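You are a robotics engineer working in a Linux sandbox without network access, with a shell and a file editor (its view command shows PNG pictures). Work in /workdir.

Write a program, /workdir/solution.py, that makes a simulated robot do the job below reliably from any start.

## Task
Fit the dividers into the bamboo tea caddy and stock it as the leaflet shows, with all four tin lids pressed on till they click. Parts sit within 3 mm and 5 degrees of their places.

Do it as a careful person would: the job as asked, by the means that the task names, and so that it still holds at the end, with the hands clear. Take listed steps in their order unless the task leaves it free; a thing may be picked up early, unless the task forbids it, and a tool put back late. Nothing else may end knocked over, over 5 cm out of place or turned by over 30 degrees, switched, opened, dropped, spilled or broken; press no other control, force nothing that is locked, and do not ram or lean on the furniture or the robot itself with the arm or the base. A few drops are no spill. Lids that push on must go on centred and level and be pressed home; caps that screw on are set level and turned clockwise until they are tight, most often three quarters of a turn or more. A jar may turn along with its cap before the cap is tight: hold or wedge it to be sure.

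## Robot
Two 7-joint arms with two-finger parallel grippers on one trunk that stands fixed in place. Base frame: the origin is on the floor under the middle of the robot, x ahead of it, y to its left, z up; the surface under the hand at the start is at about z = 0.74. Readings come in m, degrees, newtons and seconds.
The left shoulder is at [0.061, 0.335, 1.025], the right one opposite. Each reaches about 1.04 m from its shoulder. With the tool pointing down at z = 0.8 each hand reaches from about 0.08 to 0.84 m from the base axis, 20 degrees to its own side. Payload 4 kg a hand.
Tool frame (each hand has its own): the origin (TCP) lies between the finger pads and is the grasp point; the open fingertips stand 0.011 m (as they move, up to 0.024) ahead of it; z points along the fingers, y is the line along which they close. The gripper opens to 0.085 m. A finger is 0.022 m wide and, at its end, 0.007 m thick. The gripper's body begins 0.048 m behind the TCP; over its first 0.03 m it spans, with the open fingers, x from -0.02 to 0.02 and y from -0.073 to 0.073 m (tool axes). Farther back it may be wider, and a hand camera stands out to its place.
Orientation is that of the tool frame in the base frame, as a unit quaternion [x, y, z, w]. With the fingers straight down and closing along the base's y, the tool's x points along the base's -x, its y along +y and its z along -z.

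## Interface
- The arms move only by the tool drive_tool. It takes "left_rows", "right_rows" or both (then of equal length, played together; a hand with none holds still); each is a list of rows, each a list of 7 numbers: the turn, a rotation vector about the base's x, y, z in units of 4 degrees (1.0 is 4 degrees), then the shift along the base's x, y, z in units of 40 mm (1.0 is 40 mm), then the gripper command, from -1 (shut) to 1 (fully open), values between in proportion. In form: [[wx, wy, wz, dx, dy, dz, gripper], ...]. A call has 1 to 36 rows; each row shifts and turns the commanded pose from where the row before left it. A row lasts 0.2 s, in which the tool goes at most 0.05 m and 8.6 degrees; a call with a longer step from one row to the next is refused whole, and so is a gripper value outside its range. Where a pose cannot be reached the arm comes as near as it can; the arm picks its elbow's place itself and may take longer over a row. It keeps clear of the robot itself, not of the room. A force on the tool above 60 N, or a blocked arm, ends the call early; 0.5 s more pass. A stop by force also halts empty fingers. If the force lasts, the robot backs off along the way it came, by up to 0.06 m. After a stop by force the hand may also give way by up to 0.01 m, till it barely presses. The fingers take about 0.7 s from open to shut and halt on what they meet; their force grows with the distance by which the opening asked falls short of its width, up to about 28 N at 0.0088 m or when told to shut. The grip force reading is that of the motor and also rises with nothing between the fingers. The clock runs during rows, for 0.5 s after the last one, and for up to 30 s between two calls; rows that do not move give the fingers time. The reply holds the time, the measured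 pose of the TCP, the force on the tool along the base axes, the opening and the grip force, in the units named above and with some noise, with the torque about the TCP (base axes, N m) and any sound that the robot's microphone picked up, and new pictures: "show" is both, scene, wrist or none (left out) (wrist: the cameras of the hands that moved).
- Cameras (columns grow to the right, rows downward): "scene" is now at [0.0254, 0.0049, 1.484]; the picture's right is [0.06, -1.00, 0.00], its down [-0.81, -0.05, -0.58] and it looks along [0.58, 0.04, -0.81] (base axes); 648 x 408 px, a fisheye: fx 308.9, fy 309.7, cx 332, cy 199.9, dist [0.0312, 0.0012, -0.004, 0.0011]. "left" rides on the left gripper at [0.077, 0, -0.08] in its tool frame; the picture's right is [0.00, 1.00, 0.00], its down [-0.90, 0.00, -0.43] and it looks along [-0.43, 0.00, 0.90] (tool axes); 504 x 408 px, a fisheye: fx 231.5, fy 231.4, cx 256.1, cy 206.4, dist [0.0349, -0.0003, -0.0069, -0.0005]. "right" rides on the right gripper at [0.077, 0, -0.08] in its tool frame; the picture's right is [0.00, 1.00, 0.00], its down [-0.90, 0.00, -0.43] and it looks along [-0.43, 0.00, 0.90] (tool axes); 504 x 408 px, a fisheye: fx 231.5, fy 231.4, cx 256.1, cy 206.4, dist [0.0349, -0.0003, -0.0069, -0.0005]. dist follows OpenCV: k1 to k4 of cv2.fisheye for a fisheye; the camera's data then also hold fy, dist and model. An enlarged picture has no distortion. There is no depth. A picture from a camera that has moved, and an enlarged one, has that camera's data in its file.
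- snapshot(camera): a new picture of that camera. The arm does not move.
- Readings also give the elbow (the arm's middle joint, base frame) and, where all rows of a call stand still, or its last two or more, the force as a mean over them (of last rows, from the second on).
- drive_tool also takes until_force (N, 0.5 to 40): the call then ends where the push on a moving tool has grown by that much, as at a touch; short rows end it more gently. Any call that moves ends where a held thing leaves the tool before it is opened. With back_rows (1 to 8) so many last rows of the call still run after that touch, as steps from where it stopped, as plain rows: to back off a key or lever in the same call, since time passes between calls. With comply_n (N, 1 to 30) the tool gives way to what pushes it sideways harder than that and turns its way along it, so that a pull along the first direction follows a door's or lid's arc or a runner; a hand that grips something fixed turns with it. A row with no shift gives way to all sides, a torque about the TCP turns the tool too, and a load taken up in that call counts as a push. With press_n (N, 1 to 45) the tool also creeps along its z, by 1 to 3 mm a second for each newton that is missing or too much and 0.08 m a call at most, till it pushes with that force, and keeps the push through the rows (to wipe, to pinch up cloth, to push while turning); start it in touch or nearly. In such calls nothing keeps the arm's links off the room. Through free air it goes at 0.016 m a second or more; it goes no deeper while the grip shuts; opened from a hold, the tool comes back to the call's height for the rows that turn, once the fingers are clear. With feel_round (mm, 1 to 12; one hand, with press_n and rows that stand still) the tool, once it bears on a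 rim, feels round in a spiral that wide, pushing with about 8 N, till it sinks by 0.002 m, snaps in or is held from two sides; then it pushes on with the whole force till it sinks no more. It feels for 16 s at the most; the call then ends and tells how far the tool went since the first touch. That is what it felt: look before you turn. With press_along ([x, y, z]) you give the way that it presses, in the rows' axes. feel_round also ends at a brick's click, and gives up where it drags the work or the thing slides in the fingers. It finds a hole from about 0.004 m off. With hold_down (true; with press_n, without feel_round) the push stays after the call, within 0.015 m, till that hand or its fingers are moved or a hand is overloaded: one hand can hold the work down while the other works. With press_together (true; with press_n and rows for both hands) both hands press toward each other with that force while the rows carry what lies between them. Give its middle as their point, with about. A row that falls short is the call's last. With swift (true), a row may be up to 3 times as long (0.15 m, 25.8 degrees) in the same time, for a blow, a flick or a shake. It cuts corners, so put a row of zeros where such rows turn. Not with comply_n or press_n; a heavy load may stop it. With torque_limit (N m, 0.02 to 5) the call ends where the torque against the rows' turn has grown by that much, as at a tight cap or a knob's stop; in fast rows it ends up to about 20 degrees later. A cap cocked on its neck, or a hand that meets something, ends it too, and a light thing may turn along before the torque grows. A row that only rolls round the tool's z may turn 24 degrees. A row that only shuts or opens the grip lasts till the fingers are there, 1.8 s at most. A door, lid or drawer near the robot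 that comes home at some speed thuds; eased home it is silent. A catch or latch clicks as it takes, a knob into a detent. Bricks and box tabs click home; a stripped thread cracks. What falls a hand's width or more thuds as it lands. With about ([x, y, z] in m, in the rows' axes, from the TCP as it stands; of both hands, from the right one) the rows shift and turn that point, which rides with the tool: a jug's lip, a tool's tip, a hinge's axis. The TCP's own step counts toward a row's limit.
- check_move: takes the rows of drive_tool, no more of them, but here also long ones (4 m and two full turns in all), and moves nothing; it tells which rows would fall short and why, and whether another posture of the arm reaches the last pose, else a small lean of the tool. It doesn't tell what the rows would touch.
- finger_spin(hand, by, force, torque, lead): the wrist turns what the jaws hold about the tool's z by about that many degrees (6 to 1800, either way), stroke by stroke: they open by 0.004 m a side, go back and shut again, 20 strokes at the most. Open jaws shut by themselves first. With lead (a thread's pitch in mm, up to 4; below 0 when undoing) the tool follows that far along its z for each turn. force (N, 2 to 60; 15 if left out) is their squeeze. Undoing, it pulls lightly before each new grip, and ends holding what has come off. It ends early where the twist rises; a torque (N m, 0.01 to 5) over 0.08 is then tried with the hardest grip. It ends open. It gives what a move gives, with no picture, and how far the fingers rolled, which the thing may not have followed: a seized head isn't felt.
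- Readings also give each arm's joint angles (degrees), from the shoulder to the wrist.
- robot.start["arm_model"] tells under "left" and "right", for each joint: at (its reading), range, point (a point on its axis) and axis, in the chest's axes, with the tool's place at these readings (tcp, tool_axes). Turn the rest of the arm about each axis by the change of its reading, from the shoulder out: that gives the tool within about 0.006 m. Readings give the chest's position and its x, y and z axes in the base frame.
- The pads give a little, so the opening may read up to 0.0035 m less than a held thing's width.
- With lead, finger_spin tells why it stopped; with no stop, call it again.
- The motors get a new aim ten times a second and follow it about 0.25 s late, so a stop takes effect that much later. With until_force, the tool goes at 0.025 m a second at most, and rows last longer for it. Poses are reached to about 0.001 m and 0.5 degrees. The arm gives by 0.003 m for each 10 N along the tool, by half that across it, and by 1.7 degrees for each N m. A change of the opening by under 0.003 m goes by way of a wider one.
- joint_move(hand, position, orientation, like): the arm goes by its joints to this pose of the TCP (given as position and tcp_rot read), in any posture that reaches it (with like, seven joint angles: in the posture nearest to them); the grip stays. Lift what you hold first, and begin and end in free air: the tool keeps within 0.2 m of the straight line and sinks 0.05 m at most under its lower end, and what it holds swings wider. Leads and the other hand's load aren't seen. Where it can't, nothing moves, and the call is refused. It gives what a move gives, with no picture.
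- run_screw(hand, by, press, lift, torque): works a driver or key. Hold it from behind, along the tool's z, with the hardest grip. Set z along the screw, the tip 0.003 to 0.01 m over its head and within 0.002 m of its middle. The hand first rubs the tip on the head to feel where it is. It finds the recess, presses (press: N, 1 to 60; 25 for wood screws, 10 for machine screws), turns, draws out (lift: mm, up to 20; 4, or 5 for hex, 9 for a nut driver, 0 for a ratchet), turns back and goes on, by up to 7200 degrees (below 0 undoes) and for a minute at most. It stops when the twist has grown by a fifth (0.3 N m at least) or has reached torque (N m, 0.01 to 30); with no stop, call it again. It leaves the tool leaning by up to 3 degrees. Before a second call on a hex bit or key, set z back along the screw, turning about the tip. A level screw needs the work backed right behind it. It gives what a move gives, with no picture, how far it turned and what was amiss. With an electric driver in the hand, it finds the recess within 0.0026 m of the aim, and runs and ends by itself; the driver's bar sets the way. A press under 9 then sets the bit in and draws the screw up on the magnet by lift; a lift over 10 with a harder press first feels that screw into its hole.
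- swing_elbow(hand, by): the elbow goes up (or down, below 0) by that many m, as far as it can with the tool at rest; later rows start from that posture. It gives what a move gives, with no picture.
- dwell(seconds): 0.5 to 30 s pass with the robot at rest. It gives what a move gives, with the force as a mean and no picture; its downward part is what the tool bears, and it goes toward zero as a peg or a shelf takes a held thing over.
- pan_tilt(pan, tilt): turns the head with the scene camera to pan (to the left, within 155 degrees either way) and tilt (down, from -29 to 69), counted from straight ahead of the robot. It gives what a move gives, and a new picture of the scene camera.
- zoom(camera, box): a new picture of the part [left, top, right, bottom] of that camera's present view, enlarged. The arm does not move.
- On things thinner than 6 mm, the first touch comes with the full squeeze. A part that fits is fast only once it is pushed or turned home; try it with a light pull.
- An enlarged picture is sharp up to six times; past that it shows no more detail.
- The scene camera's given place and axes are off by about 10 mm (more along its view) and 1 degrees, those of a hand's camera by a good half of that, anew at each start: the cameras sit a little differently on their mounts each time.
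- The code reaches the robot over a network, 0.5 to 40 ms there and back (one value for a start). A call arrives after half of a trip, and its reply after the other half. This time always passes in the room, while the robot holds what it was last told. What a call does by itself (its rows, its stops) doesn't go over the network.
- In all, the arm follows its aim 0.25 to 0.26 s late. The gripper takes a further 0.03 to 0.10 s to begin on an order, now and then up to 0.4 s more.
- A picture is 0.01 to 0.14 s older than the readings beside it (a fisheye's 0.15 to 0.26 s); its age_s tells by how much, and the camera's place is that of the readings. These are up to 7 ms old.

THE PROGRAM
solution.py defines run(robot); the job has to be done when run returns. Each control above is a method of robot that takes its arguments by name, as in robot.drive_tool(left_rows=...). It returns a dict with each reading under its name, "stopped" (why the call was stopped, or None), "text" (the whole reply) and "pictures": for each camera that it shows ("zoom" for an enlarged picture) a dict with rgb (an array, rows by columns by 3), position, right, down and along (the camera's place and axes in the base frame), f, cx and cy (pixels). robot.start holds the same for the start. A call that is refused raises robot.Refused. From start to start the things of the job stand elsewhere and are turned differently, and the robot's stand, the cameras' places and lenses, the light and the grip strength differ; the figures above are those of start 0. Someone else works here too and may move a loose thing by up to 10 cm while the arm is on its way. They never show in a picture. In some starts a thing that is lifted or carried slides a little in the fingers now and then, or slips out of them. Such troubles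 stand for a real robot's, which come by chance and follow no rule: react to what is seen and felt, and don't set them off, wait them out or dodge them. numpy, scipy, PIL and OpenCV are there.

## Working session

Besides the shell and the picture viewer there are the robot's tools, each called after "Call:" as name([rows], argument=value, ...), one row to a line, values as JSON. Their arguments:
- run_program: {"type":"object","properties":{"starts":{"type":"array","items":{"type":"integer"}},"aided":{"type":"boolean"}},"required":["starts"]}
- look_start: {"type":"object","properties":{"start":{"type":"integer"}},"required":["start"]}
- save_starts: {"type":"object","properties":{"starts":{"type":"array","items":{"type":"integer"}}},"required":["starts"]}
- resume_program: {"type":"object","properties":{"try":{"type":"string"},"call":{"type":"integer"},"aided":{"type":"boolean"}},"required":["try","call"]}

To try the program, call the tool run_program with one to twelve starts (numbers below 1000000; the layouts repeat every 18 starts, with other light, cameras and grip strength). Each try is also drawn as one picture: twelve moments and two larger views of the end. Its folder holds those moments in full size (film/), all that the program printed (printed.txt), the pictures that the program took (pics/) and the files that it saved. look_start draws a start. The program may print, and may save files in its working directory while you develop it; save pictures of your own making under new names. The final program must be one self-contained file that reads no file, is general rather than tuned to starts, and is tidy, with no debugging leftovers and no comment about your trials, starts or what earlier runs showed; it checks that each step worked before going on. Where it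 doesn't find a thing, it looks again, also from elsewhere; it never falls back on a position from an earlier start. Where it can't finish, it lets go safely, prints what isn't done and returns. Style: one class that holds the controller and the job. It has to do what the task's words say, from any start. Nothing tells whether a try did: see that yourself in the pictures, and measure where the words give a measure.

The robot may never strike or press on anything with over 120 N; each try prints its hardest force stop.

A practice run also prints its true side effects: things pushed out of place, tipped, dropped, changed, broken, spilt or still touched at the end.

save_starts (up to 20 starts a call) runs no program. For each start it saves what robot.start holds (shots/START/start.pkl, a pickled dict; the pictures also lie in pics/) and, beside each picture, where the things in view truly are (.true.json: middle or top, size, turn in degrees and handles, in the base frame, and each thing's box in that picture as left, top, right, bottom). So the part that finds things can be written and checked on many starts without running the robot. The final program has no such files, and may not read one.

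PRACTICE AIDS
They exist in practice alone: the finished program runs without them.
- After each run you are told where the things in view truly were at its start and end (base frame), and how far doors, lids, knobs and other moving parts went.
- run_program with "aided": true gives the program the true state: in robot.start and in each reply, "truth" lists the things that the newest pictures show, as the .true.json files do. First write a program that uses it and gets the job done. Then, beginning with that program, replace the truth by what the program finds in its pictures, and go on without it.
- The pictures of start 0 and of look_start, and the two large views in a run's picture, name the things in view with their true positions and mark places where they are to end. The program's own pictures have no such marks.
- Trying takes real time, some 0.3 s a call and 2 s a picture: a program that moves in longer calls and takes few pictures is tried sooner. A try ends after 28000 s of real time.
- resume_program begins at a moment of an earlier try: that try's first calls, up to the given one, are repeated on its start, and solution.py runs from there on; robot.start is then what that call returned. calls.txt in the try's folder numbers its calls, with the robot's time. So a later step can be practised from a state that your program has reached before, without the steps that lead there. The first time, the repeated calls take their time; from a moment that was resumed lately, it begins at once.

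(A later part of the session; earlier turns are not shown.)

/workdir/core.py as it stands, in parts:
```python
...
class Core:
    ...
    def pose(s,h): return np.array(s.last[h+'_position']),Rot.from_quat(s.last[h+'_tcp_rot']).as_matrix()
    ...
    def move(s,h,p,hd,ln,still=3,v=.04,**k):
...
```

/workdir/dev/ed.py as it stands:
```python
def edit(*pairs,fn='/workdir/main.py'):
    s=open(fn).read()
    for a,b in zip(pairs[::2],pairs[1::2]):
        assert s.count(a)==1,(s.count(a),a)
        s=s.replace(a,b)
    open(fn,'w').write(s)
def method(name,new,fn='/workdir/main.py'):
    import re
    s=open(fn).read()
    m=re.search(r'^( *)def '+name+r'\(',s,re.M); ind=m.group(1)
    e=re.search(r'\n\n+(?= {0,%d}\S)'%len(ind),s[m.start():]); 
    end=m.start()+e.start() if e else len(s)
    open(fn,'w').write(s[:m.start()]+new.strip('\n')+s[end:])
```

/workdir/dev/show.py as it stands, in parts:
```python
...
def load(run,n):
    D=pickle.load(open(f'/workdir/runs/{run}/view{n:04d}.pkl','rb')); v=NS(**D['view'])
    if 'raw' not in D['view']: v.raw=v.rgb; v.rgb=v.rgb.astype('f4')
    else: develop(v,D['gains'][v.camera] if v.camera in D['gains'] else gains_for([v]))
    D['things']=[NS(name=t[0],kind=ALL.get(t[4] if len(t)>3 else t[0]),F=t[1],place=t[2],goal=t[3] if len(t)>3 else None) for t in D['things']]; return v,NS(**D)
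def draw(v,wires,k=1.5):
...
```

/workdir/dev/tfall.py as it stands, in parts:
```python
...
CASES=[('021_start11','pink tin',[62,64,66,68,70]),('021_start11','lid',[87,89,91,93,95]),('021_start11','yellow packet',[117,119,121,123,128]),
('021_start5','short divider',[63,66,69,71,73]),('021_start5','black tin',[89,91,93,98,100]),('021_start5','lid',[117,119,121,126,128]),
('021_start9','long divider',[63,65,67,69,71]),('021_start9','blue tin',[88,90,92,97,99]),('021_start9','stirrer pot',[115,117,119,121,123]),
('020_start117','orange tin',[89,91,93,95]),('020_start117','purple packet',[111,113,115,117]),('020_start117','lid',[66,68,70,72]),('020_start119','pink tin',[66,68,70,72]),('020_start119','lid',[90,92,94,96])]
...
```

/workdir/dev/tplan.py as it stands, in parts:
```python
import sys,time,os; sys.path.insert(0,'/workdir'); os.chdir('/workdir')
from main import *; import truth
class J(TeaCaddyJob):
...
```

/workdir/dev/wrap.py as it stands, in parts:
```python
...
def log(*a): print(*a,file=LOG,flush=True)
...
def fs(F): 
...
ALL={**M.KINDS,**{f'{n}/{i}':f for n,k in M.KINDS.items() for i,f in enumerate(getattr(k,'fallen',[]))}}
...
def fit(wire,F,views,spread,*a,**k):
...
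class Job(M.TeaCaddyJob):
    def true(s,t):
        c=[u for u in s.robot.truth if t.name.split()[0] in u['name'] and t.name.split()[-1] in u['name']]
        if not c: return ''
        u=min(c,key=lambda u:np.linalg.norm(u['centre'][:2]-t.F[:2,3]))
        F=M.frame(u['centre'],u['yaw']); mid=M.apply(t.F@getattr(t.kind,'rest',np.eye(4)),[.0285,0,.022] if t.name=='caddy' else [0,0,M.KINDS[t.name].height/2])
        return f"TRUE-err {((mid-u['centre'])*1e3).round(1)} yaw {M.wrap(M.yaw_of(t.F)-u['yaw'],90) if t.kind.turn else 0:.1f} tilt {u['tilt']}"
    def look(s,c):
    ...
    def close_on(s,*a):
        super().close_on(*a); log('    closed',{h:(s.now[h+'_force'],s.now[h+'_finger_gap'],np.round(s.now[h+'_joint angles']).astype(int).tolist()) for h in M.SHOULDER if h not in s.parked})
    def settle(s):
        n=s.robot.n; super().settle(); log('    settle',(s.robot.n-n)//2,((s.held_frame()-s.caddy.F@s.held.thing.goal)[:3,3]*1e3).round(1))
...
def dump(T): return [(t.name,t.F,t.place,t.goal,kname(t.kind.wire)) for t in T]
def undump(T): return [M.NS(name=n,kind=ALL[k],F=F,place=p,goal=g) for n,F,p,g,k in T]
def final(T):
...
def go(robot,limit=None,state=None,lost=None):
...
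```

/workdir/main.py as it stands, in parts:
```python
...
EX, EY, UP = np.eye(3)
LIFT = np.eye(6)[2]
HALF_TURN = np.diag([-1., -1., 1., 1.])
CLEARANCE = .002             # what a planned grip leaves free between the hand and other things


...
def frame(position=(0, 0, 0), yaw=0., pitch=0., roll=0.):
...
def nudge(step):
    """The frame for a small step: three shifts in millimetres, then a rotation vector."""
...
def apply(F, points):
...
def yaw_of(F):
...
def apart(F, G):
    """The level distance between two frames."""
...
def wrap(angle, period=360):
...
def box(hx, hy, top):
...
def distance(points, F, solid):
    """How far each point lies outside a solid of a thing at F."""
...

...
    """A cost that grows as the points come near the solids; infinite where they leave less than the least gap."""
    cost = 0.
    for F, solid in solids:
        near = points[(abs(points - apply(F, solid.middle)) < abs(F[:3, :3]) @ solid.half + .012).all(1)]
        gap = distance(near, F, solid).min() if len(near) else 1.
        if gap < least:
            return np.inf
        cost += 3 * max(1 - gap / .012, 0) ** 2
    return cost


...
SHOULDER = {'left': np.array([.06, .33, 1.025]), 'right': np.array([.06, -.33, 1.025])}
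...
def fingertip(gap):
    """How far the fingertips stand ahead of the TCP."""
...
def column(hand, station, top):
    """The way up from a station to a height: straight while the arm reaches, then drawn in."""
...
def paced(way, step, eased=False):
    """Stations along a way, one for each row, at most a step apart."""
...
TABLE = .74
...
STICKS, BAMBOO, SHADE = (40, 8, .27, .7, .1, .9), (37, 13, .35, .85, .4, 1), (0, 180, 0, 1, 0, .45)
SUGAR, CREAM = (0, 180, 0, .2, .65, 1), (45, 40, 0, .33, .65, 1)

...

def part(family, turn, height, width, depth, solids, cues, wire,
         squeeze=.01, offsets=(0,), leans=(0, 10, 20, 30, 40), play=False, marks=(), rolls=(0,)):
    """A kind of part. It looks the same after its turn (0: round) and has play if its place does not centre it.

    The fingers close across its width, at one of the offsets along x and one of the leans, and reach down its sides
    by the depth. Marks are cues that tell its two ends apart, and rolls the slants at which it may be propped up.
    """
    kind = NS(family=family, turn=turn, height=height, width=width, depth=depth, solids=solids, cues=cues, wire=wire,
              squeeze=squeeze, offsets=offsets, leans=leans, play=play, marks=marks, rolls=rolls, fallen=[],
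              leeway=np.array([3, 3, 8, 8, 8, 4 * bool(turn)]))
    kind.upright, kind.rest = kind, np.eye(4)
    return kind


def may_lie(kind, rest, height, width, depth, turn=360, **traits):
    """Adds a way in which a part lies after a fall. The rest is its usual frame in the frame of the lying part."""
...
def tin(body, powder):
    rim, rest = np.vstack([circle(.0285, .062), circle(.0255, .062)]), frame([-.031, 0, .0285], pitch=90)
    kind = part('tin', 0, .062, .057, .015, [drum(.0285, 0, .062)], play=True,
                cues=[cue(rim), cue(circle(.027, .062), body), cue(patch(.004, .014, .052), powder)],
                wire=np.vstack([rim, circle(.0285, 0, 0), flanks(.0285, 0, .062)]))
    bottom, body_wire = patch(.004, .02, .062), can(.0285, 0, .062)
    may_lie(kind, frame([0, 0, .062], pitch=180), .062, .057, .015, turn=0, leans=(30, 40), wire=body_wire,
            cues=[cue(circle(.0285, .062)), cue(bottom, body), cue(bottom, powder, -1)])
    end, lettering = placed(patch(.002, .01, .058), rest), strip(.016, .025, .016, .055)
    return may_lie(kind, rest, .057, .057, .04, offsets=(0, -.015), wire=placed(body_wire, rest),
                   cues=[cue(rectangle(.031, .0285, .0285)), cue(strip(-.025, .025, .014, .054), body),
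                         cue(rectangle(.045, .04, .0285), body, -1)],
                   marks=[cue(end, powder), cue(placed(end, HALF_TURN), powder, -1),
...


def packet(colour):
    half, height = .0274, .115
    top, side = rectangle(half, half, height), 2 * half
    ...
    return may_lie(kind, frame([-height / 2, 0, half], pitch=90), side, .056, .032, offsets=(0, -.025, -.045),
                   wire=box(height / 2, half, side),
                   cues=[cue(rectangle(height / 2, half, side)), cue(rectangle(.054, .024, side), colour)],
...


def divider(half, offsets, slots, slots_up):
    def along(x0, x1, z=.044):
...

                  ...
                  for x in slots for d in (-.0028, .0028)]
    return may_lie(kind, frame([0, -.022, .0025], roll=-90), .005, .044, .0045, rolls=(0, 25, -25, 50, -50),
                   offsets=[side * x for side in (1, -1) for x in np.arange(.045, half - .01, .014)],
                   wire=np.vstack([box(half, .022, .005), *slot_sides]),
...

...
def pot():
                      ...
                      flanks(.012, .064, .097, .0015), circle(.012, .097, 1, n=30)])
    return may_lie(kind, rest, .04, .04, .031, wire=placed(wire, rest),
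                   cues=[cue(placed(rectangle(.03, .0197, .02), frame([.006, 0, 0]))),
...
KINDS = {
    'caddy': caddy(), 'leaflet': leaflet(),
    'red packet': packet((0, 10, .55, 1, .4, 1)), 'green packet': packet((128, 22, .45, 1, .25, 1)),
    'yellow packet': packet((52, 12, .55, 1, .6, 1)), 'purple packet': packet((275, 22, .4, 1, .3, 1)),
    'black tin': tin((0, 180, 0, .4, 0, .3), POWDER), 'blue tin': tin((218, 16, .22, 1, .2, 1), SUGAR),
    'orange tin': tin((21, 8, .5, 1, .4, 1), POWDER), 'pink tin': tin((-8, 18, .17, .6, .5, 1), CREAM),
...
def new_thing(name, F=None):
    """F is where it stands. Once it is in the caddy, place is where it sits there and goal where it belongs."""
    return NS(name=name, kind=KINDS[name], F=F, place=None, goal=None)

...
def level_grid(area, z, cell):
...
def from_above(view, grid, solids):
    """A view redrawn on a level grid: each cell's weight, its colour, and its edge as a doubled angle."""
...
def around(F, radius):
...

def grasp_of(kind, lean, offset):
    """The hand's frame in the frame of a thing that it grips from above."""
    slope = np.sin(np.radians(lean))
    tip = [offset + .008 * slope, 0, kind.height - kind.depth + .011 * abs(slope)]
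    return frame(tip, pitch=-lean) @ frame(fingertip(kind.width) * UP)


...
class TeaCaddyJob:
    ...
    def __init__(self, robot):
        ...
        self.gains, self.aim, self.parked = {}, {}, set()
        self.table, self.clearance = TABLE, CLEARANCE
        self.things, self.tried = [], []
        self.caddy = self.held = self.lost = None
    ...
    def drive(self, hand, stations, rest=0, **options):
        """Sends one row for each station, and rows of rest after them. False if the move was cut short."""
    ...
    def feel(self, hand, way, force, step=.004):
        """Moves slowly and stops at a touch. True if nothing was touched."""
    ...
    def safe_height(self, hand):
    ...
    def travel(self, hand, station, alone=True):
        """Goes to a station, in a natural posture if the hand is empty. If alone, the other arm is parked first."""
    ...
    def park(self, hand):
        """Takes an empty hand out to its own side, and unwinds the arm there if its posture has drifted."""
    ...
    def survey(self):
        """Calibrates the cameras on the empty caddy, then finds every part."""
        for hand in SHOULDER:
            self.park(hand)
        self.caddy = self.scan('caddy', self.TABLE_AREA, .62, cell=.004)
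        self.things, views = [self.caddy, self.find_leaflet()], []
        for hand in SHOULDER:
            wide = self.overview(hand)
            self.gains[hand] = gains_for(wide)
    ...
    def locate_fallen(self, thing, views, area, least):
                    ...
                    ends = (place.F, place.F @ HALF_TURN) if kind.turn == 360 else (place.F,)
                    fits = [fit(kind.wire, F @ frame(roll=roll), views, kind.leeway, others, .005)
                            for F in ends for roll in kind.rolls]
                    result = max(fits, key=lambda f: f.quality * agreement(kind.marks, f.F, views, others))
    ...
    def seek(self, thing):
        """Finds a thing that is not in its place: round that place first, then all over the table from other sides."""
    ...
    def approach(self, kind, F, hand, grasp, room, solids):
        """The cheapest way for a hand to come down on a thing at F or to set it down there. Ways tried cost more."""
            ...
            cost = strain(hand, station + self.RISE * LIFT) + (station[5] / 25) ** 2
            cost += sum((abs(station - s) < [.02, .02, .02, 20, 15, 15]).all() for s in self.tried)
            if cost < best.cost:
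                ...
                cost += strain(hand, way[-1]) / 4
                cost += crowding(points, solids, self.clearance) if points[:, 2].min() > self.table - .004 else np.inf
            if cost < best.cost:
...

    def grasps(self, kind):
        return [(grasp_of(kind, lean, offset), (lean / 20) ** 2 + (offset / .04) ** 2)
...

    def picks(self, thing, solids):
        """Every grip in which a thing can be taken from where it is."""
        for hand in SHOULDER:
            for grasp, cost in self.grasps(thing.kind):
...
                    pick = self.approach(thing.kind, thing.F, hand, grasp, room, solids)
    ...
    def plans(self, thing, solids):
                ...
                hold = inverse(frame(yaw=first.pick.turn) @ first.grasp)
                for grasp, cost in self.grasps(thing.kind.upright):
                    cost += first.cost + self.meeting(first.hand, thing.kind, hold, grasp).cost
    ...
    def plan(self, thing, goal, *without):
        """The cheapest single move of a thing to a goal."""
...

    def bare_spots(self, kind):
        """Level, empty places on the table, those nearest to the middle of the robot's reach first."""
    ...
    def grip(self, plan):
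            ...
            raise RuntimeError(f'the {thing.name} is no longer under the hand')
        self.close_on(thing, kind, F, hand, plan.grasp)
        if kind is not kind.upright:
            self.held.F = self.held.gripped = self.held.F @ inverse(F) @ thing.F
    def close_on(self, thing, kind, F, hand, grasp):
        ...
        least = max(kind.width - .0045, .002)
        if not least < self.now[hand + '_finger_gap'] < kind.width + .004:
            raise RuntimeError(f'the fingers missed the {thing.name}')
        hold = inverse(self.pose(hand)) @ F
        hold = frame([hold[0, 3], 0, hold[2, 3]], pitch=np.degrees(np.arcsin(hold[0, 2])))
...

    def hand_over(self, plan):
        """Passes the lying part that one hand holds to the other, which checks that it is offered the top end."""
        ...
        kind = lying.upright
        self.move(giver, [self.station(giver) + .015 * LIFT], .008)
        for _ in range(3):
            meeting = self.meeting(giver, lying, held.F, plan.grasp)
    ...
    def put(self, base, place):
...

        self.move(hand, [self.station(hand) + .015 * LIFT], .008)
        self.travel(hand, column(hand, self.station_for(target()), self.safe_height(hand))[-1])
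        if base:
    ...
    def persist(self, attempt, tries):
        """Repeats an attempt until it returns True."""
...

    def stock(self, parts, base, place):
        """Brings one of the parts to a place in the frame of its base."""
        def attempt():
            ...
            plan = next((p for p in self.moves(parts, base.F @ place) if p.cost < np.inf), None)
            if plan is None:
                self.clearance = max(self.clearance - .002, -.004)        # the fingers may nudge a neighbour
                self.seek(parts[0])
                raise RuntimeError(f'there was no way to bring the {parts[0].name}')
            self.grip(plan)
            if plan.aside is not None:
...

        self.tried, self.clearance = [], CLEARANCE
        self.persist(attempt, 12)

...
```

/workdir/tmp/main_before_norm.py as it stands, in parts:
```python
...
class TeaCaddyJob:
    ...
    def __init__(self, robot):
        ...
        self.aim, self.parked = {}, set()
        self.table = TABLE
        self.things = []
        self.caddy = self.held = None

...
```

View /workdir/tmp/a.png

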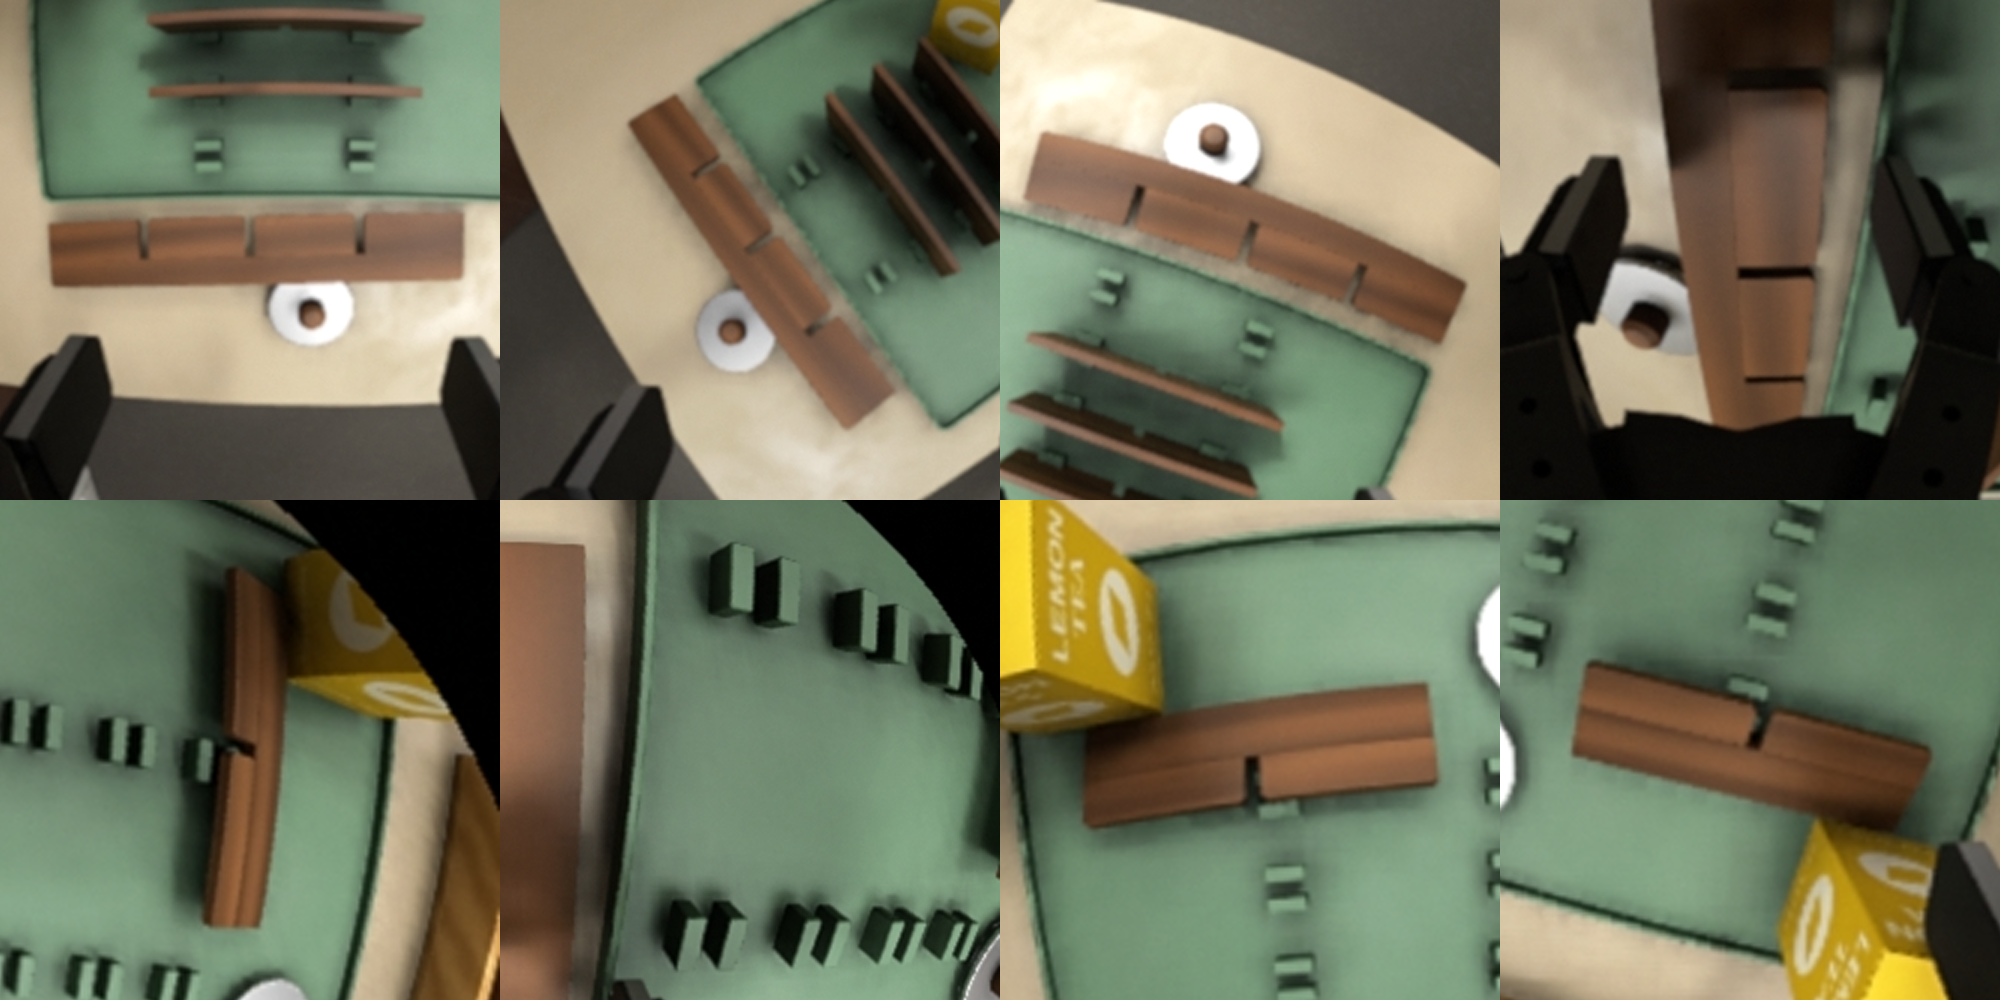

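```bash
cd /workdir/runs; for s in 302 303 304 305; do echo $s; grep -E "^== dropped|LOST truth|FOUND" 031_start$s/dev.txt | awk '/dropped/{c=0} {c++} c<=4' | sed -E 's/cpu [0-9]+//; s/t=[0-9.]+ real [0-9]+//; s/TRUE-err//' | cut -c1-210; done
```

```text
302
== dropped long divider #65  
  LOST truth [('long divider', [0.526, 0.548, 0.758], 3.0, 90)]
  FOUND True long divider/0 [525.6 548.0 755.5 | -178.0 0.1 -1.0]  [-0.4 -0.  -0. ] yaw -1.0 tilt 90 [68, 70, 72, 74, 76] 
== dropped blue tin #242  
  LOST truth [('blue sugar tin', [0.77, -0.443, 0.771], -3.0, 0)]
  FOUND True blue tin [770.5 -444.0 737.1 | 0.0 -0.8 -0.1]  [ 0.  -1.  -2.9] yaw 0.0 tilt 0 [245, 247, 249, 251, 253] 
  FOUND True blue tin [770.2 -443.6 736.7 | 0.0 -0.6 0.0]  [-0.1 -0.6 -3.3] yaw 0.0 tilt 0 [256, 258, 260, 262, 264] 
== dropped pink tin #327  
  LOST truth [('pink whitener tin', [0.387, -0.383, 0.771], -171.0, 0)]
  FOUND True pink tin [385.0 -381.7 738.9 | 0.0 1.6 0.3]  [-1.1  1.2 -1.1] yaw 0.0 tilt 0 [330, 332, 334, 336, 338] 
== dropped lid #438  
  LOST truth [('tin lid', [0.411, -0.306, 0.755], 180.0, 0), ('tin lid', [0.655, 0.161, 0.816], 106.0, 0)]
  FOUND True lid [409.3 -305.6 740.3 | 0.1 5.6 0.8]  [-0.6  0.2 -3.2] yaw 0.0 tilt 0 [443, 445, 451, 453, 455] 
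== dropped red packet #516  
  LOST truth [('red tea packet', [0.536, -0.267, 0.772], 160.0, 90)]
  FOUND True red packet/0 [534.7 -266.9 744.6 | -110.1 -0.0 -0.5]  [-1.1  0.  -0. ] yaw -0.1 tilt 90 [519, 521, 523, 525, 527] 
  FOUND True red packet/0 [535.4 -267.1 744.7 | -110.3 0.1 -0.2]  [-0.5 -0.2  0.1] yaw -0.3 tilt 90 [532, 534, 536, 538, 543] 
== dropped green packet #595  
  LOST truth [('green tea packet', [0.559, -0.082, 0.777], 90.0, 99)]
  FOUND True green packet/0 [558.1 -87.0 750.5 | 76.0 9.7 -1.9]  [-0.6 -0.3  0.5] yaw -14.0 tilt 99 [598, 600, 602, 604, 606] 
  FOUND True green packet/0 [557.5 -86.3 750.2 | 76.1 8.6 -2.1]  [-1.5 -0.1  0.2] yaw -13.9 tilt 99 [611, 613, 615, 617, 622] 
== dropped stirrer pot #718  
  LOST truth [('stirrer pot', [0.67, 0.372, 0.766], 5.0, 101)]
  FOUND True stirrer pot/0 [676.2 344.3 747.4 | 103.8 6.2 -0.2]  [-0.4 -1.5 -1.4] yaw 8.8 tilt 101 [721, 723, 725, 727, 729] 
  FOUND True stirrer pot/0 [676.2 343.9 749.7 | 102.9 10.4 -0.4]  [-0.3 -0.6 -1.1] yaw 7.9 tilt 101 [734, 736, 738, 740, 742] 
303
  FOUND True stirrer pot [590.1 318.5 745.9 | -0.0 1.9 -1.8]  [ 0.7 -3.   1.9] yaw 0.0 tilt 0 [56, 59, 61, 63, 68, 71, 73, 75] 
  FOUND True stirrer pot [592.2 324.4 741.7 | -0.0 -1.0 0.7]  [ 0.3  0.8 -2.3] yaw 0.0 tilt 0 [80, 82, 84, 86, 88] 
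== dropped short divider #124  
  LOST truth [('short divider', [0.624, 0.472, 0.768], -85.0, 52), ('short divider', [0.636, 0.441, 0.766], -93.0, 8), ('short divider', [0.633, 0.405, 0.766], -93.0, 0)]
  FOUND True short divider/0 [623.9 470.7 763.9 | -170.6 -2.7 37.8]  [-0.2  0.2 -2.1] yaw 4.4 tilt 52 [129, 131, 133, 135, 137] 
== dropped black tin #241  
  LOST truth [('black coffee tin', [0.758, -0.348, 0.775], 32.0, 0)]
  FOUND True black tin [758.4 -347.3 742.9 | 0.0 -0.4 -0.1]  [ 0.2  0.8 -1.1] yaw 0.0 tilt 0 [244, 246, 248, 250, 252] 
== dropped lid #396  
  LOST truth [('tin lid', [0.5, -0.195, 0.756], 173.0, 1), ('tin lid', [0.486, -0.052, 0.752], 128.0, 0)]
  FOUND True lid [486.1 -50.9 735.9 | -0.1 0.0 1.6]  [ 0.1  0.7 -4.6] yaw 0.0 tilt 0 [402, 404, 406, 408, 413] 
== dropped lid #480  
  LOST truth [('tin lid', [0.457, -0.201, 0.758], -177.0, 18), ('tin lid', [0.627, 0.055, 0.816], 161.0, 0)]
  FOUND True lid [459.2 -199.6 745.4 | -0.3 -17.0 1.0]  [-1.2  1.2 -1.6] yaw 0.0 tilt 18 [483, 485, 487, 489, 491] 
== dropped yellow packet #582  
  LOST truth [('yellow tea packet', [0.783, 0.359, 0.779], -79.0, 84)]
  FOUND True yellow packet/0 [785.8 360.3 751.1 | 11.8 -5.4 -1.2]  [ 0.1  1.3 -0.7] yaw 0.8 tilt 84 [585, 587, 589, 591, 593] 
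  FOUND True yellow packet/0 [785.6 359.4 749.8 | 11.9 -5.5 -1.0]  [-0.1  0.4 -1.9] yaw 0.9 tilt 84 [596, 598, 600, 602, 604] 
== dropped purple packet #653  
  LOST truth [('purple tea packet', [0.8, -0.024, 0.768], -62.0, 90)]
  FOUND True purple packet/0 [801.3 -22.6 740.8 | 90.2 0.3 -0.1]  [1.3 1.5 0.2] yaw -27.8 tilt 90 [656, 658, 660, 662, 664] 
  FOUND True purple packet/0 [799.5 -23.2 740.7 | -90.7 -0.4 -0.6]  [-0.2  1.   0.1] yaw -28.7 tilt 90 [667, 669, 671, 673, 675] 
304
== dropped long divider #64  
  LOST truth [('long divider', [0.615, 0.416, 0.753], -8.0, 105)]
  FOUND True long divider/0 [614.6 415.3 748.9 | -7.5 -2.2 -14.0]  [-0.4 -0.  -1.7] yaw 0.5 tilt 105 [67, 69, 71, 73, 75] 
== dropped short divider #150  
  LOST truth [('short divider', [0.597, 0.06, 0.77], -93.0, 0), ('short divider', [0.524, 0.307, 0.759], -178.0, 90), ('short divider', [0.575, 0.274, 0.766], -90.0, 1)]
  FOUND True short divider/0 [523.9 305.8 754.4 | -1.1 -0.5 0.5]  [-0.1 -1.2 -1.1] yaw -34.1 tilt 90 [153, 155, 157, 159, 161] 
== dropped orange tin #294  
  LOST truth [('orange cocoa tin', [0.61, -0.385, 0.775], 63.0, 0)]
  FOUND True orange tin [610.1 -385.2 742.3 | 0.0 -0.5 -0.0]  [-0.1 -0.2 -1.7] yaw 0.0 tilt 0 [299, 301, 303, 305, 307] 
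== dropped lid #369  
  LOST truth [('tin lid', [0.551, -0.284, 0.755], -165.0, 0), ('tin lid', [0.448, -0.18, 0.752], 97.0, 0)]
  FOUND True lid [442.1 -46.5 736.8 | 0.0 2.3 -0.1]  [ -5.4 133.5  -3.7] yaw 0.0 tilt 0 [377, 379, 381, 383, 388] 
== dropped lid #447  
  LOST truth [('tin lid', [0.551, -0.284, 0.755], -165.0, 0), ('tin lid', [0.561, 0.027, 0.816], 121.0, 0)]
  FOUND True lid [424.7 -55.3 735.7 | 0.1 2.4 1.6]  [-135.8  -82.6  -68.8] yaw 0.0 tilt 0 [452, 454, 456, 458, 460] 
== dropped red packet #527  
  LOST truth [('red tea packet', [0.815, -0.525, 0.768], 173.0, 90)]
  FOUND True red packet/0 [815.4 -524.5 740.4 | -96.5 0.0 -0.5]  [ 0.6  0.4 -0.2] yaw 0.5 tilt 90 [530, 532, 534, 536, 538] 
  FOUND True red packet/0 [814.9 -524.3 740.5 | -96.7 -0.2 -0.5]  [ 0.1  0.8 -0.1] yaw 0.3 tilt 90 [541, 543, 545, 547, 549] 
305
== dropped short divider #116  
  LOST truth [('short divider', [0.696, 0.16, 0.77], -88.0, 0), ('short divider', [0.657, 0.442, 0.766], -86.0, 0), ('short divider', [0.658, 0.404, 0.766], -86.0, 0)]
  FOUND True short divider [656.9 442.3 742.2 | 4.7 -0.1 0.5]  [-0.1  0.1 -1.8] yaw 0.7 tilt 0 [119, 121, 123, 125, 127] 
== dropped short divider #164  
  LOST truth [('short divider', [0.697, 0.16, 0.77], -88.0, 0), ('short divider', [0.7, 0.09, 0.77], -88.0, 0), ('short divider', [0.587, 0.361, 0.746], 106.0, 90)]
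  FOUND True short divider/0 [587.0 361.0 743.7 | -167.2 1.0 -0.1]  [-0.   0.   0.2] yaw -3.2 tilt 90 [167, 169, 171, 173, 175] 
== dropped blue tin #253  
  LOST truth [('blue sugar tin', [1.047, -0.278, 0.771], -160.0, 0)]
  FOUND True blue tin [1049.0 -278.2 739.2 | -0.0 -1.2 -0.4]  [ 1.4  0.1 -0.8] yaw 0.0 tilt 0 [256, 258, 260, 262, 264] 
  FOUND True blue tin [1048.6 -277.7 739.4 | -0.0 -1.2 0.1]  [ 0.9  0.3 -0.6] yaw 0.0 tilt 0 [267, 269, 271, 273, 275] 
```

```bash
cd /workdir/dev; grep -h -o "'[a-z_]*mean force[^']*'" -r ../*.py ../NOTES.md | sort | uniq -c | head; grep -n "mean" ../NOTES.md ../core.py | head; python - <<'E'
from ed import *
edit('''def part(family, turn, height, width, depth, solids, cues, wire,
         squeeze=.01, offsets=(0,), leans=(0, 10, 20, 30, 40), play=False, marks=(), rolls=(0,)):
    """A kind of part. It looks the same after its turn (0: round) and has play if its place does not centre it.

    The fingers close across its width, at one of the offsets along x and one of the leans, and reach down its sides
    by the depth. Marks are cues that tell its two ends apart, and rolls the slants at which it may be propped up.
    """
    kind = NS(family=family, turn=turn, height=height, width=width, depth=depth, solids=solids, cues=cues, wire=wire,
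              squeeze=squeeze, offsets=offsets, leans=leans, play=play, marks=marks, rolls=rolls, fallen=[],
              leeway=np.array([3, 3, 8, 8, 8, 4 * bool(turn)]))
''','''def part(family, turn, height, width, depth, solids, cues, wire, **traits):
    """A kind of part, which looks the same after its turn (0: round).

    The fingers close across its width and reach down its sides by the depth.
    """
    usual = dict(play=False,                   # whether its place in the caddy leaves it free to be off centre
                 squeeze=.01,                  # by how much the fingers are asked to close on it
                 rooms=(.02, .012, .006),      # by how much they open beyond its width, the safest first
                 offsets=(0,),                 # where along its x it may be gripped
                 leans=range(0, 61, 10),       # how the hand may tilt about the line on which the fingers close
                 cants=(0,),                   # and across that line
                 slants=(0,),                  # how it may lie propped up
                 marks=())                     # cues that tell its two ends apart
    kind = NS(family=family, turn=turn, height=height, width=width, depth=depth, solids=solids, cues=cues, wire=wire,
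              fallen=[], leeway=np.array([3, 3, 8, 8, 8, 4 * bool(turn)]), **{**usual, **traits})
''',
'''leans=(30, 40), wire=body_wire''','''leans=(30, 40, 50), wire=body_wire''',
'''offsets=(0, -.015), wire=placed''','''offsets=(0, -.015), cants=CANTS, wire=placed''',
'''                   wire=box(height / 2, half, side),''','''                   cants=CANTS[:3], wire=box(height / 2, half, side),''',
'''rolls=(0, 25, -25, 50, -50),
                   offsets=[side * x for side in (1, -1) for x in np.arange(.045, half - .01, .014)],''',
'''slants=(0, 25, -25, 50, -50),
                   rooms=(.008, .004), offsets=[s * x for s in (1, -1) for x in np.arange(.045, half - .01, .014)],''',
'''    return may_lie(kind, rest, .04, .04, .031, wire=''','''    return may_lie(kind, rest, .04, .04, .031, cants=CANTS[:3], wire=''',
'''SUGAR, CREAM =''','''CANTS = 0, 15, -15, 30, -30
SUGAR, CREAM =''',
'''                    fits = [fit(kind.wire, F @ frame(roll=roll), views, kind.leeway, others, .005)
                            for F in ends for roll in kind.rolls]''','''                    fits = [fit(kind.wire, F @ frame(roll=slant), views, kind.leeway, others, .005)
                            for F in ends for slant in kind.slants]''',
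'''def grasp_of(kind, lean, offset):
    """The hand's frame in the frame of a thing that it grips from above."""
    slope = np.sin(np.radians(lean))
    tip = [offset + .008 * slope, 0, kind.height - kind.depth + .011 * abs(slope)]
    return frame(tip, pitch=-lean) @ frame(fingertip(kind.width) * UP)
''','''def grasp_of(kind, lean, offset=0., cant=0.):
    """The hand's frame in the frame of a thing that it grips from above."""
    slope, middle = np.sin(np.radians(lean)), kind.height / 2
    tip = [offset + .008 * slope, 0, middle - kind.depth + .011 * abs(slope)]
    return frame(middle * UP, roll=cant) @ frame(tip, pitch=-lean) @ frame(fingertip(kind.width) * UP)


def grasps_of(kind):
    """Every grasp on a kind of thing, with its cost."""
    return [(grasp_of(kind, lean, offset, cant), (lean / 20) ** 2 + (offset / .04) ** 2 + (cant / 12) ** 2)
            for lean in kind.leans for offset in kind.offsets for cant in kind.cants]
''',
'''    def grasps(self, kind):
        return [(grasp_of(kind, lean, offset), (lean / 20) ** 2 + (offset / .04) ** 2)
                for lean in kind.leans for offset in kind.offsets]

''','',
'''in self.grasps(thing.kind):
                for room, penalty in ((.02, 0), (.012, 1), (.006, 6)):''','''in grasps_of(thing.kind):
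                for room, penalty in zip(thing.kind.rooms, (0, 1, 6)):''',
'''in self.grasps(thing.kind.upright):''','''in grasps_of(thing.kind.upright):''',
'''            cost += sum((abs(station - s)''','''            cost += 2 * sum((abs(station - s)''',
'''< kind.width + .004:
            raise RuntimeError(f'the fingers missed the {thing.name}')
''','''< kind.width + .0015:
            raise RuntimeError(f'the fingers missed the {thing.name}')
''',
'''    """F is where it stands. Once it is in the caddy, place is where it sits there and goal where it belongs."""
    return NS(name=name, kind=KINDS[name], F=F, place=None, goal=None)''',
'''    """F is where it stands. Once it is in the caddy, place is where it sits there and goal where it belongs."""
    return NS(name=name, kind=KINDS[name], F=F, place=None, goal=None, grips=0)''',
'''        self.close_on(thing, kind, F, hand, plan.grasp)
        if kind is not''','''        thing.grips += 1
        self.close_on(thing, kind, F, hand, plan.grasp)
        if kind is not''',
'''        self.move(giver, [self.station(giver) + .015 * LIFT], .008)
''','''        self.lift_off()
''',
'''        self.move(hand, [self.station(hand) + .015 * LIFT], .008)
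        self.travel(hand, column(hand, self.station_for''','''        self.lift_off()
        self.travel(hand, column(hand, self.station_for''',
'''    def hand_over(self, plan):''','''    def lift_off(self):
        """Lifts the held part a little, and gives it up again if the load shows that something else comes along."""
        thing, hand, station = self.held.thing, self.held.hand, self.station(self.held.hand)
        self.move(hand, [station + .015 * LIFT], .008, rest=3)
        if np.linalg.norm(self.now[hand + '_force']) > 3.5:
            self.move(hand, [station], .008)
            self.held, self.lost = None, thing
            raise RuntimeError(f'something is caught with the {thing.name}')
        thing.grips = 0

    def slide(self, thing):
        """Draws a fallen part a little way toward the open table, with the shut fingers pressed on its back."""
        shift, solids = self.way_to_open_table(thing), self.solids(thing)
        back, best = NS(**{**vars(thing.kind), 'width': 0., 'depth': 0., 'turn': 0}), NS(cost=np.inf)
        for hand in SHOULDER:
            for lean in back.leans:
                touch = self.approach(back, thing.F, hand, grasp_of(back, lean), 0., solids)
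                touch.hand, touch.cost = hand, touch.cost + (lean / 20) ** 2
                best = min(best, touch, key=lambda t: t.cost)
        self.lost, thing.grips = thing, 0
        if best.cost < np.inf:
            hand, self.gap[best.hand] = best.hand, 0.
            way = column(hand, best.station + .012 * LIFT, self.safe_height(hand))[::-1]
            self.travel(hand, way[0])
            self.move(hand, way, .02)
            if not self.feel(hand, [best.station - .008 * LIFT], 3, .002):
                way = [self.station(hand), self.station(hand) + np.r_[shift, 0, 0, 0]]
                self.drive(hand, paced(way, .003), press_n=4, press_along=[0, 0, -1])
                self.aim[hand] = self.pose(hand)
                self.move(hand, [self.station(hand) + .01 * LIFT], .005)

    def hand_over(self, plan):''',
'''        for hand in SHOULDER:
            self.park(hand)
        grid = level_grid((.28, -.6, .86, .66), self.table, .004)
        seen = from_above(self.look('scene'), grid, self.solids())
        bare = (seen.weight[..., 0] > 0) & (np.linalg.norm(seen.edge, axis=2) < .4) & (seen.hsv[..., 2] > .4)
        room =''','''        grid, bare = self.bare_table((.28, -.6, .86, .66))
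        room =''',
'''    def bare_spots(self, kind):''','''    def bare_table(self, area):
        """A level grid over an area, and for each cell whether the scene camera sees a plain surface there."""
        for hand in SHOULDER:
            self.park(hand)
        grid = level_grid(area, self.table, .004)
        seen = from_above(self.look('scene'), grid, self.solids())
        return grid, (seen.weight[..., 0] > 0) & (np.linalg.norm(seen.edge, axis=2) < .4) & (seen.hsv[..., 2] > .4)

    def way_to_open_table(self, thing):
        """The short shift that leaves the least clutter round a fallen thing and, if it can, brings it nearer."""
        grid, bare = self.bare_table(around(thing.F, .22))
        F, solid = frame([*thing.F[:2, 3], self.table], yaw_of(thing.F)), thing.kind.solids[0]
        clutter = grid[~bare][distance(grid[~bare], F, solid) > .006]

        def cost(shift):
            moved = frame(shift) @ F
            return (distance(clutter, moved, solid) < .018).sum() + 300 * apart(moved, frame([.5, 0, 0]))

        return min((apply(frame(yaw=angle), .035 * EX) for angle in range(0, 360, 30)), key=cost)

    def bare_spots(self, kind):''',
'''            if plan is None:
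                self.clearance = max(self.clearance - .002, -.004)        # the fingers may nudge a neighbour
                self.seek(parts[0])
                raise RuntimeError(f'there was no way to bring the {parts[0].name}')
''','''            if plan is None or plan.thing.grips >= 2:
                self.unblock(plan.thing if plan else parts[0])
''',
'''    def stock(self, parts, base, place):''','''    def unblock(self, thing):
        """For a part that cannot be gripped: plans may pass closer from now on, and a lying part is slid clear."""
        self.clearance = max(self.clearance - .002, -.004)
        self.lost, thing.grips = thing, 0
        if thing.kind.turn == 360:
            self.slide(thing)
        raise RuntimeError(f'the {thing.name} could not be gripped')

    def stock(self, parts, base, place):''',
'''        self.lost, thing.grips = thing, 0
        if best.cost < np.inf:''','''        if best.cost < np.inf:''',
'''self.persist(attempt, 12)''','''self.persist(attempt, 16)''')
edit('''[M.NS(name=n,kind=ALL[k],F=F,place=p,goal=g)''','''[M.NS(name=n,kind=ALL[k],F=F,place=p,goal=g,grips=0)''',
'''    def settle(s):''','''    def lift_off(s):
        h=s.held.hand
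        try: super().lift_off()
        finally: log('    lifted',{k:v for k,v in s.now.items() if k.startswith(h) and 'force' in k})
    def way_to_open_table(s,t):
        r=super().way_to_open_table(t); log('  SLIDE',fs(t.F),r.round(3)); return r
    def settle(s):''',fn='wrap.py')
edit('''if len(t)>3 else None)''','''if len(t)>3 else None,grips=0)''',fn='show.py')
E
cat >> cases.py <<'E'
CASES+=[('031_start300','long divider',[67,69,71,73,75]),('031_start303','purple packet',[667,669,671,673,675]),('031_start304','red packet',[541,543,545,547,549]),('031_start305','blue tin',[267,269,271,273,275])]
E
python tway.py 26,27,28,29 | sed 's/np.float64//g'
```

```text
26 ('031_start300', 'long divider') long divider/0 [589 493 744 | -178 0 -14] picks 27 [('left', (1.6), 0.008, (0.045), [2.0, 0.0, 14.0]), ('left', (1.8), 0.008, (0.043), [-1.0, 10.0, 14.0])] plan 2.6 0.2s 0.4s
27 ('031_start303', 'purple packet') purple packet/0 [800 -23 741 | -91 -0 -1] picks 12 [('right', (6.4), 0.02, (-0.049), [94.0, 19.0, -15.0]), ('right', (6.5), 0.02, (-0.047), [92.0, 9.0, -15.0])] plan 9.9 0.3s 0.6s
28 ('031_start304', 'red packet') red packet/0 [815 -524 741 | -97 -0 -0] picks 18 [('right', (2.6), 0.02, (0.0), [-97.0, 0.0, 15.0]), ('right', (2.8), 0.02, (0.0), [83.0, -0.0, -15.0])] plan 3.0 0.3s 0.8s
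29 ('031_start305', 'blue tin') blue tin [1049 -278 739 | -0 -1 0] picks 1 [('right', (11.2), 0.02, (-0.01), [15.0, 61.0, -0.0])] plan 13.8 0.1s 0.2s
```

```bash
cd /workdir/dev; python - <<'E'
from ed import *
edit('''def grasps_of(kind):
    """Every grasp on a kind of thing, with its cost."""
    return [(grasp_of(kind, lean, offset, cant), (lean / 20) ** 2 + (offset / .04) ** 2 + (cant / 12) ** 2)
            for lean in kind.leans for offset in kind.offsets for cant in kind.cants]


''','',
'''    def picks(self, thing, solids):''','''    def grasps(self, kind):
        """Every grasp on a kind of thing, with its cost."""
        leans = [lean for lean in kind.leans if lean <= 40 + 10 * self.daring]
        return [(grasp_of(kind, lean, offset, cant), (lean / 20) ** 2 + (offset / .04) ** 2 + (cant / 12) ** 2)
                for lean in leans for offset in kind.offsets for cant in kind.cants]

    def picks(self, thing, solids):''',
'''in grasps_of(thing.kind):
                for room, penalty in zip(thing.kind.rooms, (0, 1, 6)):''','''in self.grasps(thing.kind):
                for room, penalty in zip(thing.kind.rooms[:2 + self.daring], (0, 1, 6)):''',
'''in grasps_of(thing.kind.upright):''','''in self.grasps(thing.kind.upright):''',
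'''crowding(points, solids, self.clearance) if points[:, 2].min() > self.table - .004 else np.inf''',
'''crowding(points, solids, self.daring) if points[:, 2].min() > self.table - .004 else np.inf''',
'''def crowding(points, solids, least=CLEARANCE):
    """A cost that grows as the points come near the solids; infinite where they leave less than the least gap."""''',
'''def crowding(points, solids, daring=0):
    """A cost that grows as the points come near the solids; infinite where they would touch, or, if daring, nudge."""''',
'''if gap < least:''','''if gap < .002 * (1 - daring):''',
'''CLEARANCE = .002             # what a planned grip leaves free between the hand and other things
''','',
'''        self.table, self.clearance = TABLE, CLEARANCE
''','''        self.table = TABLE
        self.daring = 0        # from 0 to 3: how steep and tight a grip may be, raised while a part cannot be gripped
''',
'''        """For a part that cannot be gripped: plans may pass closer from now on, and a lying part is slid clear."""
        self.clearance = max(self.clearance - .002, -.004)
''','''        """Allows bolder grips on a part that cannot be gripped, and slides it clear if it is lying."""
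        self.daring = min(self.daring + 1, 3)
''',
'''self.tried, self.clearance = [], CLEARANCE''','''self.tried, self.daring = [], 0''')
E
sed 's/from main import \*/from main_025 import */; s#sys.path.insert(0,./workdir.)#sys.path[:0]=["/workdir","/workdir/tmp"]#' tplan.py > tplan_old.py
(python tplan_old.py $(seq 0 17) > ../tmp/p_old.txt 2>&1 &  python tplan.py $(seq 0 17) > ../tmp/p_new.txt 2>&1; wait); diff <(sed -E 's#/[0-9]+w#w#g' ../tmp/p_old.txt) <(sed -E 's#/[0-9]+w#w#g' ../tmp/p_new.txt); wc -l ../tmp/p_new.txt
cat > /workdir/solution.py <<'E'
import sys,os
sys.path.insert(0,'/workdir/dev')
import wrap
def run(robot):
    n=int(os.getcwd().split('start')[-1])
    k,lim={300:(64,1),301:(150,4),303:(653,16),304:(527,13),305:(253,6)}[n]
    wrap.go(robot,limit=lim,state=f'/workdir/runs/031_start{n}/state{k:04d}.pkl')
E
```

```text
3c3
< 2 lo:l10w86 sh:l0w86 sh:NOPICK sh:NOPICK bl:r20w66 or:r20w74 pi:r10w74 li:r0w90 li:l0w84 re:l10w86 gr:STAGE ye:l20w86 pu:r30w86 st:r10w84
---
> 2 lo:l10w86 sh:l0w86 sh:l10w86 sh:l20w86 bl:r20w66 or:r20w74 pi:r10w74 li:r0w90 li:l0w84 re:l10w86 gr:STAGE ye:l20w86 pu:r30w86 st:r10w84
15,16c15,16
< 14 lo:l0w86 sh:l0w64 sh:l0w34 sh:NOPICK bl:r10w89 or:l0w84 pi:r0w89 li:r0w80 li:l10w79 re:r10w84 gr:r10w84 ye:l0w86 pu:r10w84 st:l0w69
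< 15 lo:l0w90 sh:l0w90 sh:l0w90 sh:NOPICK bl:r20w70 or:r10w55 pi:r0w55 li:r10w86 li:l0w85 re:r30w80 gr:l30w90 ye:l10w90 pu:l20w90 st:l10w90
---
> 14 lo:l0w86 sh:l0w64 sh:l0w34 sh:l0w26 bl:r10w89 or:l0w84 pi:r0w89 li:r0w80 li:l10w79 re:r10w84 gr:r10w84 ye:l0w86 pu:r10w84 st:l0w69
> 15 lo:l0w90 sh:l0w90 sh:l0w90 sh:l10w90 bl:r20w70 or:r10w55 pi:r0w55 li:r10w86 li:l0w85 re:r30w80 gr:l30w90 ye:l10w90 pu:l20w90 st:l10w90
18 ../tmp/p_new.txt
```

Call:
resume_program(try="031_start300", call=64, aided=true)

```text
start 300: the program ran to its end; ended at 427 s after 99 calls; force stops 0; side effects: none; picture: runs/032_start300/film.png
truly, at the start (base frame, m): bamboo tea caddy middle [0.637, 0.009, 0.762], turned -87.0 degrees; long divider middle [0.568, 0.431, 0.766], turned 1.0 degrees; short divider middle [0.569, 0.394, 0.766], turned -89.0 degrees; short divider middle [0.57, 0.356, 0.766], turned -89.0 degrees; short divider middle [0.571, 0.318, 0.766], turned -89.0 degrees; black coffee tin middle [0.545, -0.403, 0.775], turned -90.0 degrees; blue sugar tin middle [0.841, -0.324, 0.771], turned 88.0 degrees; orange cocoa tin middle [0.531, -0.263, 0.775], turned 115.0 degrees; pink whitener tin middle [0.463, -0.366, 0.775], turned -48.0 degrees; red tea packet middle [0.66, -0.262, 0.801], turned -119.0 degrees; green tea packet middle [0.695, -0.407, 0.801], turned -5.0 degrees; yellow tea packet middle [0.643, 0.26, 0.801], turned 120.0 degrees; purple tea packet middle [0.828, -0.474, 0.797], turned 16.0 degrees; stirrer pot middle [0.509, 0.031, 0.789], turned 166.0 degrees; tin lid middle [0.494, -0.521, 0.752], turned -76.0 degrees; tin lid middle [0.49, -0.143, 0.752], turned -14.0 degrees
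truly, at the end (base frame, m): bamboo tea caddy middle [0.637, 0.011, 0.762], turned -87.0 degrees; long divider middle [0.635, 0.039, 0.77], turned 93.0 degrees; short divider middle [0.569, 0.39, 0.766], turned -89.0 degrees; short divider middle [0.57, 0.352, 0.766], turned -89.0 degrees; short divider middle [0.571, 0.314, 0.766], turned -89.0 degrees; black coffee tin middle [0.545, -0.403, 0.775], turned -90.0 degrees; blue sugar tin middle [0.841, -0.324, 0.771], turned 88.0 degrees; orange cocoa tin middle [0.531, -0.263, 0.775], turned 115.0 degrees; pink whitener tin middle [0.463, -0.366, 0.775], turned -48.0 degrees; red tea packet middle [0.66, -0.262, 0.801], turned -119.0 degrees; green tea packet middle [0.695, -0.407, 0.801], turned -5.0 degrees; yellow tea packet middle [0.643, 0.256, 0.801], turned 119.0 degrees; purple tea packet middle [0.828, -0.474, 0.797], turned 16.0 degrees; stirrer pot middle [0.509, 0.031, 0.789], turned 166.0 degrees; tin lid middle [0.494, -0.521, 0.752], turned -76.0 degrees; tin lid middle [0.49, -0.143, 0.752], turned -14.0 degrees
Trying again: something has been moved.
Trying again: the fingers met something beside the long divider.
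Trying again: the fingers met something beside the long divider.
Trying again: the long divider could not be gripped.
Stopped: dev limit. Not done: short divider, short divider, short divider, black tin, blue tin, orange tin, pink tin, lid, lid, lid, lid, red packet, green packet, yellow packet, purple packet, stirrer pot, the last check
```

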